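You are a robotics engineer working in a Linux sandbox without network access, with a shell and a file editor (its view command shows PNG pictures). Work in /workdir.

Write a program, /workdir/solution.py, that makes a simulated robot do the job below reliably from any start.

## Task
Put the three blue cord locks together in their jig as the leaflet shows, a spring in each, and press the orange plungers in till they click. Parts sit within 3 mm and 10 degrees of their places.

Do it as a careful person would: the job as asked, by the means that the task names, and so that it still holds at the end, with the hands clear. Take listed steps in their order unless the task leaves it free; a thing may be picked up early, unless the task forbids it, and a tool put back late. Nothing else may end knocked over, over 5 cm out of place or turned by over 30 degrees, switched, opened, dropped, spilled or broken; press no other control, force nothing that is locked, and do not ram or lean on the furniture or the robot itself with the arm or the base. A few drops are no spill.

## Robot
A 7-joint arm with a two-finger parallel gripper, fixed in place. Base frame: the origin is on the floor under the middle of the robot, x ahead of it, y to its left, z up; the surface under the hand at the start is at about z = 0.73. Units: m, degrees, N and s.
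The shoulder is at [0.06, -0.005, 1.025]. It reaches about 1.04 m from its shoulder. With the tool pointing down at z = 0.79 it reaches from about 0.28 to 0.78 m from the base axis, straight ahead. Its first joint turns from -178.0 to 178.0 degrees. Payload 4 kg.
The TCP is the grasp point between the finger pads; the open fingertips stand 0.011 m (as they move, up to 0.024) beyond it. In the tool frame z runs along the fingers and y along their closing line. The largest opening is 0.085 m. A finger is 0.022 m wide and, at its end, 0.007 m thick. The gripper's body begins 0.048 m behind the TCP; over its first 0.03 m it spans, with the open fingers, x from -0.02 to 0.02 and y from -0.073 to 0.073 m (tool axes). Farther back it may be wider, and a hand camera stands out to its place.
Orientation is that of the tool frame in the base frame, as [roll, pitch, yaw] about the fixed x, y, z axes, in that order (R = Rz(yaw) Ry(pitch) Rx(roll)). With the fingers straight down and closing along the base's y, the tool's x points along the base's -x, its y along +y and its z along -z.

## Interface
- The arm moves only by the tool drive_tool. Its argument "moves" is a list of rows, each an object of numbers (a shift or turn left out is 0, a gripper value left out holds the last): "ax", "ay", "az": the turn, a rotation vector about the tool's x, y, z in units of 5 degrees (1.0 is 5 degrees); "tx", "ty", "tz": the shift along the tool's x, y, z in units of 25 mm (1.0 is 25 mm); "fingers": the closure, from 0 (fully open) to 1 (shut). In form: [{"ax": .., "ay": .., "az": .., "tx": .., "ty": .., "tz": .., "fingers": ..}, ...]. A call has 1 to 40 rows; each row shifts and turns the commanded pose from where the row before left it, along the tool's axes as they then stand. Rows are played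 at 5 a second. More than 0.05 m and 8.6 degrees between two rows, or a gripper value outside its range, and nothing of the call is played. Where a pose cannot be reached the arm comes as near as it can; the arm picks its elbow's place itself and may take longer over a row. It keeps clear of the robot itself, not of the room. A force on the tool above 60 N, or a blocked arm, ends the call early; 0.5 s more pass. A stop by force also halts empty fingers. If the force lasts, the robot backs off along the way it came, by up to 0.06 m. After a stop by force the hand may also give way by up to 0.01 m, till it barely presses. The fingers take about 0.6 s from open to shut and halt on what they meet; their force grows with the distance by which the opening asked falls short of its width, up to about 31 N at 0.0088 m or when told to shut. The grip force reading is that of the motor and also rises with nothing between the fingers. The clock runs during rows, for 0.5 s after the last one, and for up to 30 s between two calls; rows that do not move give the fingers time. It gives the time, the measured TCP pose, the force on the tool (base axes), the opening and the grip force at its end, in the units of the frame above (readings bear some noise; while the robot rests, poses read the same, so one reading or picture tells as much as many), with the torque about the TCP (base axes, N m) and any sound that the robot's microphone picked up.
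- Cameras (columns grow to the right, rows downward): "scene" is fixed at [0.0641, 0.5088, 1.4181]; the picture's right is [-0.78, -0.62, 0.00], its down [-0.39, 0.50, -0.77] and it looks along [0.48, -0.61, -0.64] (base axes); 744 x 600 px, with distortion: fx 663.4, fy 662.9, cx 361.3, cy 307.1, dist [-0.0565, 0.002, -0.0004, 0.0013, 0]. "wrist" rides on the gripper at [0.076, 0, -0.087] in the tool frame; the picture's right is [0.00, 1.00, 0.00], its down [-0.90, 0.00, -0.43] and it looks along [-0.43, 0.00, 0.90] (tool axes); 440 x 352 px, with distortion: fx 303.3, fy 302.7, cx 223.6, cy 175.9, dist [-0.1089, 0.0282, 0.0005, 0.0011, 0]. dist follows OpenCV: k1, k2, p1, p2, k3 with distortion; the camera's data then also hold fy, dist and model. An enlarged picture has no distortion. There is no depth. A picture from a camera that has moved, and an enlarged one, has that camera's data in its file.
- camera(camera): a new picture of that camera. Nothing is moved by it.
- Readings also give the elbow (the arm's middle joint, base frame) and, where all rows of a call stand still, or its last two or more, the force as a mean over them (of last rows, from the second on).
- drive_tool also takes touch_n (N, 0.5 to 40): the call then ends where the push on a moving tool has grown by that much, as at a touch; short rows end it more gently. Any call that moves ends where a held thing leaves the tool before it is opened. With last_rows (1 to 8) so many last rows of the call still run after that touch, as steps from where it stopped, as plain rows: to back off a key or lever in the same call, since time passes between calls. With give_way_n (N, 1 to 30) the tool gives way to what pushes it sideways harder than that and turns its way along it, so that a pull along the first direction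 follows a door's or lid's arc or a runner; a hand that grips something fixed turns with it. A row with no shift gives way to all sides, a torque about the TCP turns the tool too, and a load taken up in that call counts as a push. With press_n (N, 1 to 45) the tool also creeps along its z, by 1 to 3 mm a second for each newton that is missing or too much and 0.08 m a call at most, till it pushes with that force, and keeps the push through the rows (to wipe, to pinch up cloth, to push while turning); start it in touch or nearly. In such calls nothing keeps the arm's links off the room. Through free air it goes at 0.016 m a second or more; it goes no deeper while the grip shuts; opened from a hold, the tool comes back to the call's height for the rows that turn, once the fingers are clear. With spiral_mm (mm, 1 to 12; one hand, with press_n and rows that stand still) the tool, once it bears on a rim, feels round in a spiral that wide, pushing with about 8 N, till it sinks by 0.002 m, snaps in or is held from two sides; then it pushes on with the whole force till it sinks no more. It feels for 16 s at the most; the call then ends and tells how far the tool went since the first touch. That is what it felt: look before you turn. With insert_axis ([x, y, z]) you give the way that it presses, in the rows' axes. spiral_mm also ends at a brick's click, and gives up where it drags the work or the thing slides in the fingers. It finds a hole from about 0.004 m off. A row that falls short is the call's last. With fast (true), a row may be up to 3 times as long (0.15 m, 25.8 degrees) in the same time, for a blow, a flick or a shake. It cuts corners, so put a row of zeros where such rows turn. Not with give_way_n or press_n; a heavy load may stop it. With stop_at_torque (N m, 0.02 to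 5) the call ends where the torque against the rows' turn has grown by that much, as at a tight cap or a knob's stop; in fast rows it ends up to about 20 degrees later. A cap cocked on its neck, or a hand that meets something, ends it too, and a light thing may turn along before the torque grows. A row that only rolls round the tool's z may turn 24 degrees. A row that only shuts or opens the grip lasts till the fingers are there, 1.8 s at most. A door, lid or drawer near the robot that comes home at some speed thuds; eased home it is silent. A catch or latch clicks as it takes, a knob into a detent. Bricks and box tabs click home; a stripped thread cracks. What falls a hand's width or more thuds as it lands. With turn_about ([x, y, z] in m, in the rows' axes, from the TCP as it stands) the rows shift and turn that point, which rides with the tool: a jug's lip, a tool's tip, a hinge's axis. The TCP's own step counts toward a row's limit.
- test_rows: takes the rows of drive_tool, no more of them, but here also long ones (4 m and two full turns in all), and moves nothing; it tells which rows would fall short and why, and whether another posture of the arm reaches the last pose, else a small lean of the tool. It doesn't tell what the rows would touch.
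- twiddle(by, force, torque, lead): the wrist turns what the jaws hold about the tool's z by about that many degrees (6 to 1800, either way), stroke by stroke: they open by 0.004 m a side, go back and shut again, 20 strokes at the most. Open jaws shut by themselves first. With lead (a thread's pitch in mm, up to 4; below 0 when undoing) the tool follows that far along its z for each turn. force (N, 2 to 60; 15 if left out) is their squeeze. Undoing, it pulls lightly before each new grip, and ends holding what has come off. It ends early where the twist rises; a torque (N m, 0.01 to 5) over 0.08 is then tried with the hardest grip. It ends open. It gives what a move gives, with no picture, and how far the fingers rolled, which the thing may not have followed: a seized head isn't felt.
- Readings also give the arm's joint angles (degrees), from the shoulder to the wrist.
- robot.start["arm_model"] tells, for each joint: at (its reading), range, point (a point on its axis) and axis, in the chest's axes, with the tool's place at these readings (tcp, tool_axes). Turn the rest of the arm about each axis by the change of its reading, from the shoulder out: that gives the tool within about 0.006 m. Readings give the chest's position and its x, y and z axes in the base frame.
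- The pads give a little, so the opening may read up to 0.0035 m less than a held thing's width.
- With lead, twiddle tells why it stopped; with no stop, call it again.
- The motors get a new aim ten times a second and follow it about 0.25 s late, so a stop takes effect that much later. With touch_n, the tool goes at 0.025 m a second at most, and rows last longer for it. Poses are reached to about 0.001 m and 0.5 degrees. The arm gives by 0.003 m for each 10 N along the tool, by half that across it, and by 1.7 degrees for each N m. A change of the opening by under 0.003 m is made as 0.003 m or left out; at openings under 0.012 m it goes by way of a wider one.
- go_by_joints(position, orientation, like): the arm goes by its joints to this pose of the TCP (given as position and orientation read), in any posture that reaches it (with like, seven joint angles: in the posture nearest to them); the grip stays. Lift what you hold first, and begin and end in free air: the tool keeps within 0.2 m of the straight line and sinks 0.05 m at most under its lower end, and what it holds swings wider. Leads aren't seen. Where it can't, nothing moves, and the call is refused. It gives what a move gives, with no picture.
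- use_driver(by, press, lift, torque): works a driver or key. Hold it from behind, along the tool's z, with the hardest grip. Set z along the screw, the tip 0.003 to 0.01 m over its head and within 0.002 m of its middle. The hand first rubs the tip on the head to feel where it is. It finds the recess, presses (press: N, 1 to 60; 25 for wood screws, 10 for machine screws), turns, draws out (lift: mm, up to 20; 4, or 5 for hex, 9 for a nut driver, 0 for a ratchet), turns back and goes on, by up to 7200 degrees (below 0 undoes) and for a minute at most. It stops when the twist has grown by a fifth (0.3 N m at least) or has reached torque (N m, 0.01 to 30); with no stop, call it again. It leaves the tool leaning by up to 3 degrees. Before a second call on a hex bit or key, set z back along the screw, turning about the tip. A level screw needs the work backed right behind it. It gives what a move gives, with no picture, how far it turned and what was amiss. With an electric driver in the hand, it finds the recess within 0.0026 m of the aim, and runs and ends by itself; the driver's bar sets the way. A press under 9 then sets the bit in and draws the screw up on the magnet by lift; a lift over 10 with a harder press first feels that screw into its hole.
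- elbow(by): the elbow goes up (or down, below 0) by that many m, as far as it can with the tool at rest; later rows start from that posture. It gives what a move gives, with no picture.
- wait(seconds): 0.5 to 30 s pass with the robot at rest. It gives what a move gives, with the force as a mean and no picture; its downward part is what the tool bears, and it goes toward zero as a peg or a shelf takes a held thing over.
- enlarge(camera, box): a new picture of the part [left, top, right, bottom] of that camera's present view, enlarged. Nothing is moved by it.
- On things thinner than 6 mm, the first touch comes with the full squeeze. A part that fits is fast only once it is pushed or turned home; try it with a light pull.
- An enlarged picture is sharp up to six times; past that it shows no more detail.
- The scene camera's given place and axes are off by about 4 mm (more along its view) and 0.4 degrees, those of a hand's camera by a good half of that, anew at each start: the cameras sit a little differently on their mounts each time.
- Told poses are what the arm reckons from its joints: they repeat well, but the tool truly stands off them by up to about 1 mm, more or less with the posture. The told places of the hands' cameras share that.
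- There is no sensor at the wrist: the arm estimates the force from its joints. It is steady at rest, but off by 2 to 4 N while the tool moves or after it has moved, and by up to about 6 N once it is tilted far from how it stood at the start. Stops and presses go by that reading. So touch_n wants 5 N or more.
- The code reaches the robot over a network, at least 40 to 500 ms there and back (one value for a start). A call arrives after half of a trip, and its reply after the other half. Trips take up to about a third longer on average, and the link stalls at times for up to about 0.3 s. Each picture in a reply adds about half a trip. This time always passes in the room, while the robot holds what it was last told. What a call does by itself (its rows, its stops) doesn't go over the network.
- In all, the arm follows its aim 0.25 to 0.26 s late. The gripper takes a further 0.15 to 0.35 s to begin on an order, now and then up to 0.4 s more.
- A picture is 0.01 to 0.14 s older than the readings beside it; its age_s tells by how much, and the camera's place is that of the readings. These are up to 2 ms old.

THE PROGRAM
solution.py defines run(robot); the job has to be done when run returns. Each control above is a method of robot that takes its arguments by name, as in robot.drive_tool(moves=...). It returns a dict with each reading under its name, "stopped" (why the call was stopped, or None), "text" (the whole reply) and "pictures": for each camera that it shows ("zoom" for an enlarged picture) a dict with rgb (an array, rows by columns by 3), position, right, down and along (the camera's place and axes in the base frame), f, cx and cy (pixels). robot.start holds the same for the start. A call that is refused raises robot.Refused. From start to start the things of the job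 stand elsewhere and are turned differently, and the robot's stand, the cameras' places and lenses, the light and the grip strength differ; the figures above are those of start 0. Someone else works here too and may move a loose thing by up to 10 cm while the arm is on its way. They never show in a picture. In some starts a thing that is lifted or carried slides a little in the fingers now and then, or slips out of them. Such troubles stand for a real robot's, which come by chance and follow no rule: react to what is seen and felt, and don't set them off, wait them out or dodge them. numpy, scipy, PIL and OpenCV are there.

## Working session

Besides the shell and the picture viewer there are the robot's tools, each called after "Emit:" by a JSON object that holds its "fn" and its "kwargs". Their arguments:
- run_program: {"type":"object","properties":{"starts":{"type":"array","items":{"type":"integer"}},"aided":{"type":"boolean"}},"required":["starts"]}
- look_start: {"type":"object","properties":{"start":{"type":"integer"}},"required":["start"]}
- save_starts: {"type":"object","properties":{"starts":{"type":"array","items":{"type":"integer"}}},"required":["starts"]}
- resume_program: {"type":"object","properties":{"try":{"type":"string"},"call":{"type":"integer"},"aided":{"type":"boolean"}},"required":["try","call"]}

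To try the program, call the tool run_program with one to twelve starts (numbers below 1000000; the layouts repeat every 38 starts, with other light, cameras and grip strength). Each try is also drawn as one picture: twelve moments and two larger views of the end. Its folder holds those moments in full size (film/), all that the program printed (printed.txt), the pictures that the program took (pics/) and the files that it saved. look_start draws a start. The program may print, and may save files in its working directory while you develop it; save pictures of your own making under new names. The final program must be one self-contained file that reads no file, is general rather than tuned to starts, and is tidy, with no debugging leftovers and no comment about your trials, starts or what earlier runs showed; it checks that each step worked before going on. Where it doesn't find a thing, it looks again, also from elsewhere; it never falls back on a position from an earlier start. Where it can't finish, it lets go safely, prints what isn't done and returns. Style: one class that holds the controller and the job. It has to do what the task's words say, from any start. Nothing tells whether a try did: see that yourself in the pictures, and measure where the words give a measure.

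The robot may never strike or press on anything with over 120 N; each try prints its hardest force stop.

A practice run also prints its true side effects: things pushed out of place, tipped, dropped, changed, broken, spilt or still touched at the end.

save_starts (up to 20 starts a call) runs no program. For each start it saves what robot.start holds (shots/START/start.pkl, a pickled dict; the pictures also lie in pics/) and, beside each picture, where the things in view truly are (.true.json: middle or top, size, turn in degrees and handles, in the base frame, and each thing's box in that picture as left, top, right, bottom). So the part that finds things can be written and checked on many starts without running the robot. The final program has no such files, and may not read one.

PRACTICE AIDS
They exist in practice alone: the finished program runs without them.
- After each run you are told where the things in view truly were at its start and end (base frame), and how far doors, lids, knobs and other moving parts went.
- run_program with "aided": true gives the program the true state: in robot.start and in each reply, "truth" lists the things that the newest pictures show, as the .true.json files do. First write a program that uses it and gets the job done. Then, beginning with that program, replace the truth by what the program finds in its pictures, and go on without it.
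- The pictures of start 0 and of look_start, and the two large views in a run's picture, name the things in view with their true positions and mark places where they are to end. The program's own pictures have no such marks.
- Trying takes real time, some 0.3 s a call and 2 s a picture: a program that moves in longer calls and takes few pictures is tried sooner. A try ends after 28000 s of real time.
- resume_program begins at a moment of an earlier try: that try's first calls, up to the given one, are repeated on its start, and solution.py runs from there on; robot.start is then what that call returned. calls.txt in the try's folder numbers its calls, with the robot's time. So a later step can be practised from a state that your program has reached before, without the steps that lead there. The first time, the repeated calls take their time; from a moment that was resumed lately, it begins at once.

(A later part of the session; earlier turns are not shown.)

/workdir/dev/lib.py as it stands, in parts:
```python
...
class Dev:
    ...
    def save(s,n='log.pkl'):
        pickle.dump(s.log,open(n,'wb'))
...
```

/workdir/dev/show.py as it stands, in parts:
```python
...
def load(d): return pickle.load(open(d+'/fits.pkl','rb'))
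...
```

View /tmp/m1.png

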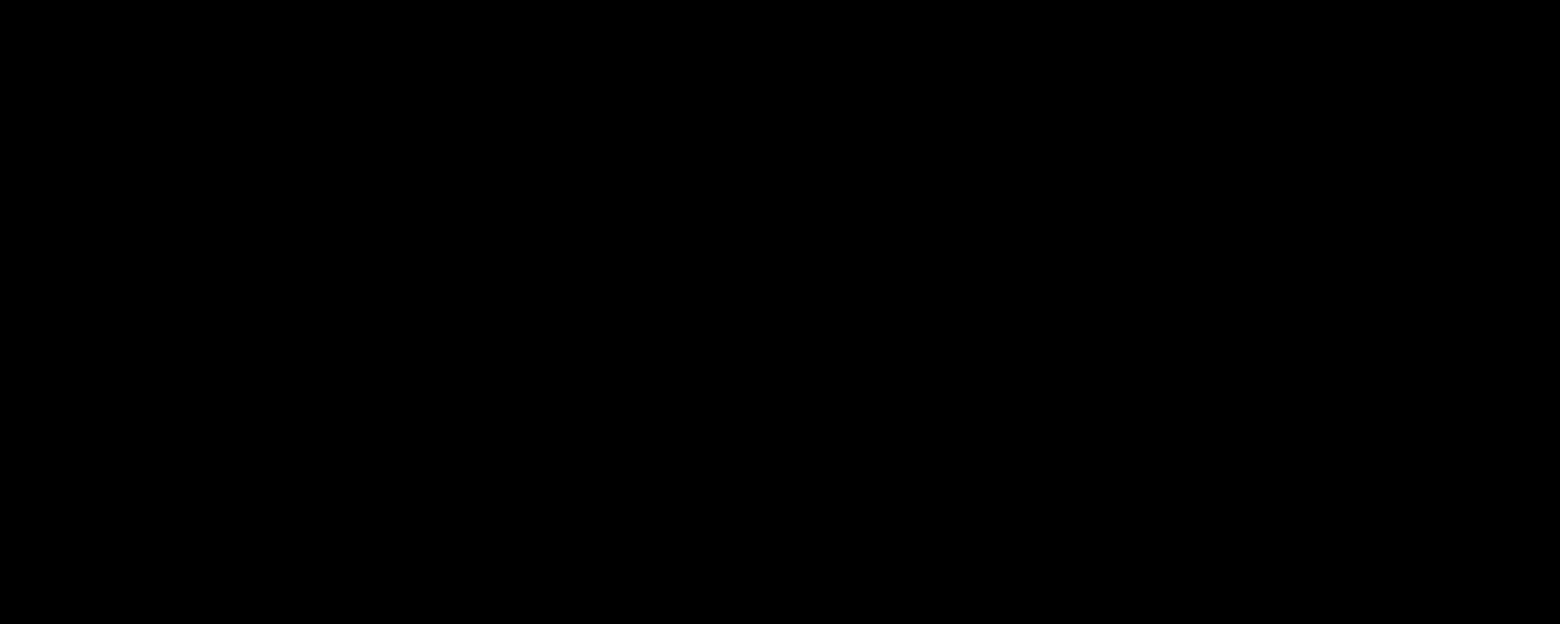

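View /tmp/m2.png

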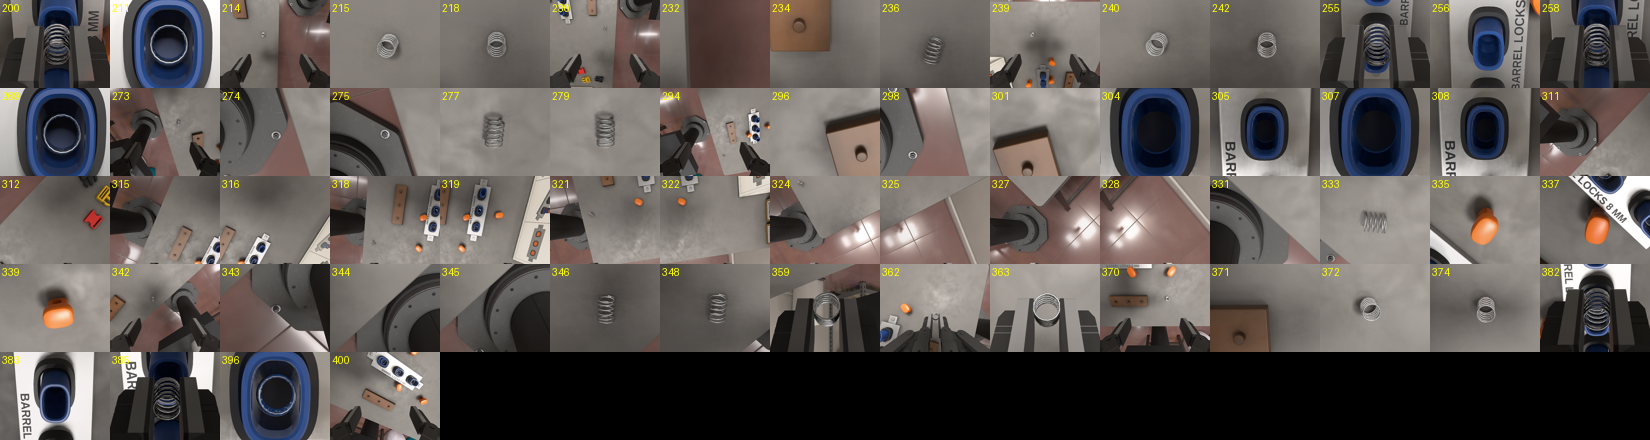

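```bash
cd /workdir && cat runs/038_start7613/pics/396_zoom.json; echo; python3 - <<'E'
import glob,json,os
from PIL import Image, ImageDraw
W,H=130,104
im=Image.new('RGB',(12*W,6*H)); d=ImageDraw.Draw(im)
ref=json.load(open('runs/038_start7613/pics/396_zoom.json'))
for c,run in enumerate(sorted(glob.glob('runs/038_*'))):
    sel=[]
    for j in sorted(glob.glob(run+'/pics/*_zoom.json')):
        m=json.load(open(j))
        if abs(m['f']/ref['f']-1)<.15 and m['along'][2]<-0.985: sel.append(j)
    print(run,len(sel))
    for r,j in enumerate(sel[-6:]):
        p=Image.open(j[:-4]+'png').convert('RGB'); p.thumbnail((W,H)); im.paste(p,(c*W,r*H)); d.text((c*W+2,r*H+2),run[-4:]+' '+os.path.basename(j)[:3],fill=(255,255,0))
im.save('/tmp/m1.png')
E
```

```text
{"position": [0.6085, 0.1953, 0.9368], "right": [1.0, -0.0029, 0.0044], "down": [-0.0041, -0.9559, 0.2934], "along": [0.0034, -0.2934, -0.9559], "f": 2300.8, "cx": 236.5, "cy": 769.6, "age_s": 0.093}
runs/038_start7600 0
runs/038_start7603 0
runs/038_start7607 0
runs/038_start7610 0
runs/038_start7613 0
runs/038_start7616 0
runs/038_start7619 0
runs/038_start7623 0
runs/038_start7626 0
runs/038_start7629 0
runs/038_start7632 0
runs/038_start7637 0
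```

View /tmp/m1.png

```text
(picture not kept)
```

```bash
cd /workdir && python3 - <<'E'
import glob,json,os
from PIL import Image, ImageDraw
W,H=130,104
im=Image.new('RGB',(12*W,6*H)); d=ImageDraw.Draw(im)
for c,run in enumerate(sorted(glob.glob('runs/038_*'))):
    sel=[j for j in sorted(glob.glob(run+'/pics/*_zoom.json')) if json.load(open(j))['f']>2000]
    print(run,len(sel))
    for r,j in enumerate(sel[-6:]):
        p=Image.open(j[:-4]+'png').convert('RGB'); p.thumbnail((W,H)); im.paste(p,(c*W,r*H)); d.text((c*W+2,r*H+2),run[-4:]+' '+os.path.basename(j)[:3],fill=(255,255,0))
im.save('/tmp/m1.png')
E
```

```text
runs/038_start7600 4
runs/038_start7603 3
runs/038_start7607 3
runs/038_start7610 3
runs/038_start7613 5
runs/038_start7616 3
runs/038_start7619 3
runs/038_start7623 3
runs/038_start7626 3
runs/038_start7629 3
runs/038_start7632 3
runs/038_start7637 3
```

View /tmp/m1.png

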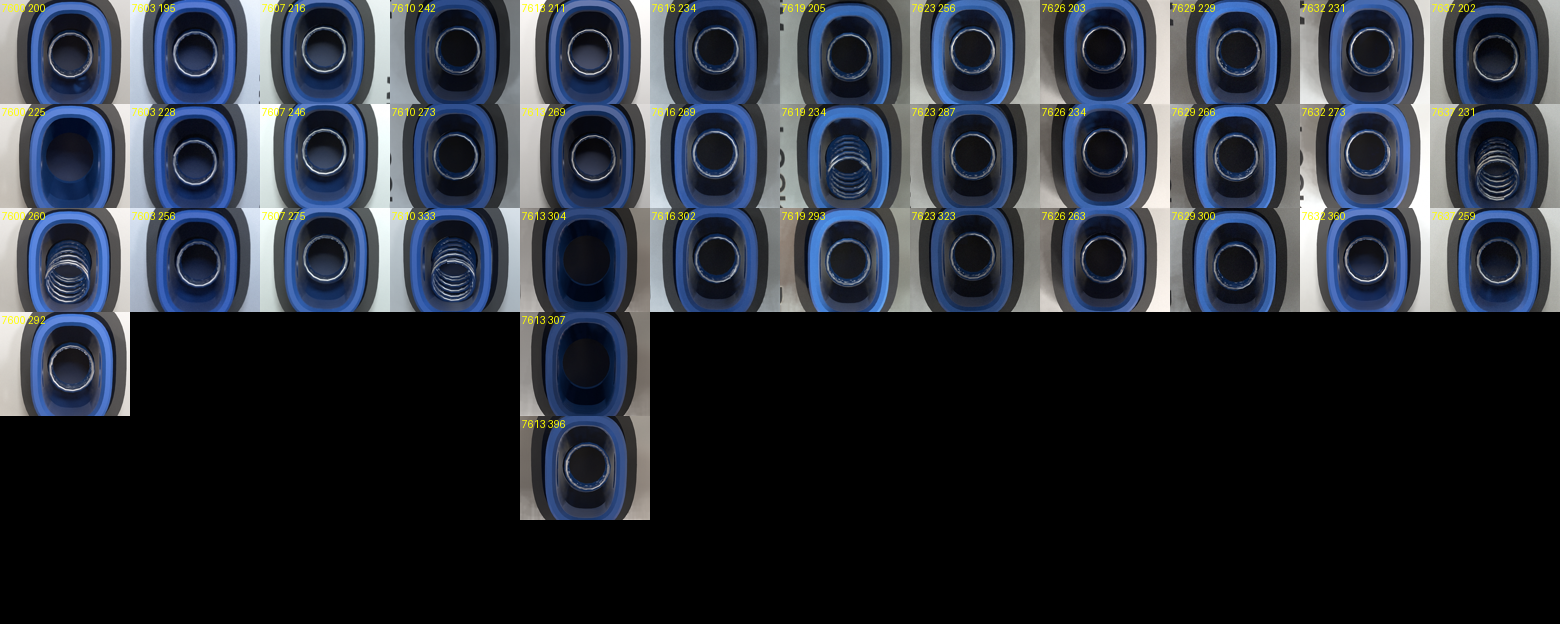

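```bash
cd /workdir && cat dev/exp_lean.py; echo ------; cat dev/exp_pull.py; echo -----; for d in runs/*; do if grep -qE "exp_lean|exp_pull" $d/solution.py 2>/dev/null; then echo == $d; grep -hoE "exp_(lean|pull)" $d/solution.py | head -1; head -c 1500 $d/printed.txt; ls $d; fi; done
```

```text
import sys
sys.path.insert(0,'/workdir/dev')
from wrap import *
import pickle
class Exp(Dev):
    def setup(s):
        D=pickle.load(open('/workdir/runs/014_start2/fits.pkl','rb'))
        s.jig,s.leaflet=D['jig'],D['leaflet']; s.fixed_heights=leaflet_heights(s.leaflet)
        s.mount=pose_of([1.6,-.8,3.7],turn([.33,.02,.07]))
        for i,n in enumerate((31,39,47)): s.locks[i]['barrel']=D['fits'][n]['pose']
        for n in (19,21,22,23): f=D['fits'][n]; s.parts.append(Record(kind=f['kind'],pose=f['pose']))
    def truth(s,tag):
        r=s.robot.camera(camera='wrist')
        for t in r.get('truth',[]):
            if 'spring' in str(t.get('name')) or 'plunger' in str(t.get('name')): print(tag,{k:v for k,v in t.items() if k!='box'})
    def run(s):
        s.setup(); s.check_lock('spring',1); s.truth('before')
        p=s.known_at('plunger',np.array([547.7,53.2])); s.pick(p,s.plan_grasp(p))
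        s.release=lambda room:None
        s.insert(1); print('inserted',s.held_pose()[:3,3],s.force)
        s.rise(45); held=s.held
        # look past the held plunger
        s.straight(shifted(s.tool,-45*s.tool[:3,0])); s.zoom(carried(s.seat('spring',1),16*Z),40); s.truth('after seat')
        s.insert(1); f0=s.force[2]
        for i in range(4):
            s.play([{'tz':1.5/25}]); print('push',s.held_pose()[:3,3],s.force,s.snaps)
            if s.force[2]>11: break
        s.rise(45); s.straight(shifted(s.tool,-45*s.tool[:3,0])); s.zoom(carried(s.seat('spring',1),16*Z),40); s.truth('after push')
def run(robot):
    print(list(robot.start['pictures']))
    robot.start['pictures']['wrist']=robot.camera(camera='wrist')['pictures']['wrist']
    main(robot,Exp)
------
import sys
sys.path.insert(0,'/workdir/dev')
from wrap import *
import pickle
class Exp(Dev):
    def run(s):
        D=pickle.load(open('/workdir/runs/024_start31/fits.pkl','rb'))
        s.jig,s.leaflet=D['jig'],D['leaflet']; s.fixed_heights=stacked(leaflet_heights(s.leaflet),jig_solids(s.jig))
        s.mount=pose_of([.2,-1.5,-4.6],turn([-.08,-.08,0]))
        for i in range(3):
            for k in KINDS: s.locks[i][k]=s.seat(k,i)
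        s.set_opening(85); s.look_at(carried(s.leaflet,[70,0,125]),330,[50,40,30]); s.wide_view()
        s.set_opening(36); g=s.upright_hand(carried(s.seat('plunger',1),23.5*Z)); s.travel(shifted(g,25*Z)); s.straight(g,step=4,touch_n=8); s.settle(g)
        s.set_opening(0); print('w',s.width); s.straight(shifted(s.tool,30*Z),step=2,touch_n=8); print(s.tool[:3,3]-g[:3,3],s.force,s.width)
        s.robot.wait(seconds=1)
def run(robot):
    robot.start['pictures']['wrist']=robot.camera(camera='wrist')['pictures']['wrist']
    main(robot,Exp)
-----
```

```bash
cd /workdir && grep -lE "after seat|after push" runs/*/printed.txt; for f in $(grep -lE "after seat|after push" runs/*/printed.txt); do d=$(dirname $f); cat $f | cut -c1-260; ls $d/pics | grep png | tr '\n' ' '; done
```

```text
runs/019_start2/printed.txt
[]
before {'name': 'barrel spring', 'centre': [0.609, 0.076, 0.749], 'size': [0.012, 0.012, 0.016], 'yaw': -122.0, 'tilt': 0, 'foot_top_z': [0.741, 0.757]}
before {'name': 'barrel spring', 'centre': [0.608, 0.128, 0.751], 'size': [0.012, 0.012, 0.016], 'yaw': -43.0, 'tilt': 20, 'foot_top_z': [0.741, 0.762]}
before {'name': 'barrel spring', 'centre': [0.458, -0.024, 0.738], 'size': [0.012, 0.012, 0.016], 'yaw': -52.0, 'tilt': 0, 'foot_top_z': [0.73, 0.746]}
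before {'name': 'barrel plunger', 'centre': [0.547, 0.052, 0.746], 'size': [0.026, 0.019, 0.032], 'yaw': 73.0, 'tilt': 0, 'foot_top_z': [0.73, 0.762]}
before {'name': 'barrel plunger', 'centre': [0.535, -0.148, 0.746], 'size': [0.026, 0.019, 0.032], 'yaw': -5.0, 'tilt': 0, 'foot_top_z': [0.73, 0.762]}
before {'name': 'barrel plunger', 'centre': [0.506, -0.007, 0.746], 'size': [0.026, 0.019, 0.032], 'yaw': -175.0, 'tilt': 0, 'foot_top_z': [0.73, 0.762]}
before {'name': 'box of plungers', 'centre': [0.918, -0.165, 0.75], 'size': [0.075, 0.11, 0.04], 'yaw': -89.0, 'tilt': 0, 'foot_top_z': [0.73, 0.77]}
inserted [609.1 130.9 758.6] [-0.9 -1.   1.5]
after seat {'name': 'barrel spring', 'centre': [0.609, 0.076, 0.749], 'size': [0.012, 0.012, 0.016], 'yaw': -122.0, 'tilt': 0, 'foot_top_z': [0.741, 0.757]}
after seat {'name': 'barrel spring', 'centre': [0.608, 0.129, 0.749], 'size': [0.012, 0.012, 0.016], 'yaw': -43.0, 'tilt': 0, 'foot_top_z': [0.741, 0.757]}
after seat {'name': 'barrel spring', 'centre': [0.458, -0.024, 0.738], 'size': [0.012, 0.012, 0.016], 'yaw': -52.0, 'tilt': 0, 'foot_top_z': [0.73, 0.746]}
after seat {'name': 'barrel plunger', 'centre': [0.608, 0.084, 0.819], 'size': [0.026, 0.019, 0.032], 'yaw': 90.0, 'tilt': 0, 'foot_top_z': [0.803, 0.835]}
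after seat {'name': 'barrel plunger', 'centre': [0.535, -0.148, 0.746], 'size': [0.026, 0.019, 0.032], 'yaw': -5.0, 'tilt': 0, 'foot_top_z': [0.73, 0.762]}
after seat {'name': 'barrel plunger', 'centre': [0.506, -0.007, 0.746], 'size': [0.026, 0.019, 0.032], 'yaw': -175.0, 'tilt': 0, 'foot_top_z': [0.73, 0.762]}
after seat {'name': 'box of plungers', 'centre': [0.918, -0.165, 0.75], 'size': [0.075, 0.11, 0.04], 'yaw': -89.0, 'tilt': 0, 'foot_top_z': [0.73, 0.77]}
push [608.8 130.8 758.2] [-2.   1.1  5.8] 0
push [609.6 130.9 758.1] [-2.1  0.8  7.5] 0
push [609.9 130.9 758.1] [-1.6  0.3  8.8] 0
push [610.1 131.1 757.9] [-2.2  0.1 11.8] 0
after push {'name': 'barrel spring', 'centre': [0.609, 0.076, 0.749], 'size': [0.012, 0.012, 0.016], 'yaw': -122.0, 'tilt': 0, 'foot_top_z': [0.741, 0.757]}
after push {'name': 'barrel spring', 'centre': [0.608, 0.129, 0.749], 'size': [0.012, 0.012, 0.016], 'yaw': -42.0, 'tilt': 0, 'foot_top_z': [0.741, 0.757]}
after push {'name': 'barrel spring', 'centre': [0.458, -0.024, 0.738], 'size': [0.012, 0.012, 0.016], 'yaw': -52.0, 'tilt': 0, 'foot_top_z': [0.73, 0.746]}
after push {'name': 'barrel plunger', 'centre': [0.608, 0.084, 0.811], 'size': [0.026, 0.019, 0.032], 'yaw': 90.0, 'tilt': 0, 'foot_top_z': [0.795, 0.827]}
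after push {'name': 'barrel plunger', 'centre': [0.535, -0.148, 0.746], 'size': [0.026, 0.019, 0.032], 'yaw': -5.0, 'tilt': 0, 'foot_top_z': [0.73, 0.762]}
after push {'name': 'barrel plunger', 'centre': [0.506, -0.007, 0.746], 'size': [0.026, 0.019, 0.032], 'yaw': -175.0, 'tilt': 0, 'foot_top_z': [0.73, 0.762]}
after push {'name': 'box of plungers', 'centre': [0.918, -0.165, 0.75], 'size': [0.075, 0.11, 0.04], 'yaw': -89.0, 'tilt': 0, 'foot_top_z': [0.73, 0.77]}
end t383 real 43 cpu 3
236_wrist.png 238_zoom.png 239_wrist.png 242_zoom.png 243_zoom.png 244_zoom.png 246_zoom.png 259_zoom.png 260_zoom.png 263_zoom.png 270_zoom.png 271_wrist.png 273_zoom.png 274_zoom.png 276_zoom.png 286_zoom.png 287_wrist.png 
```

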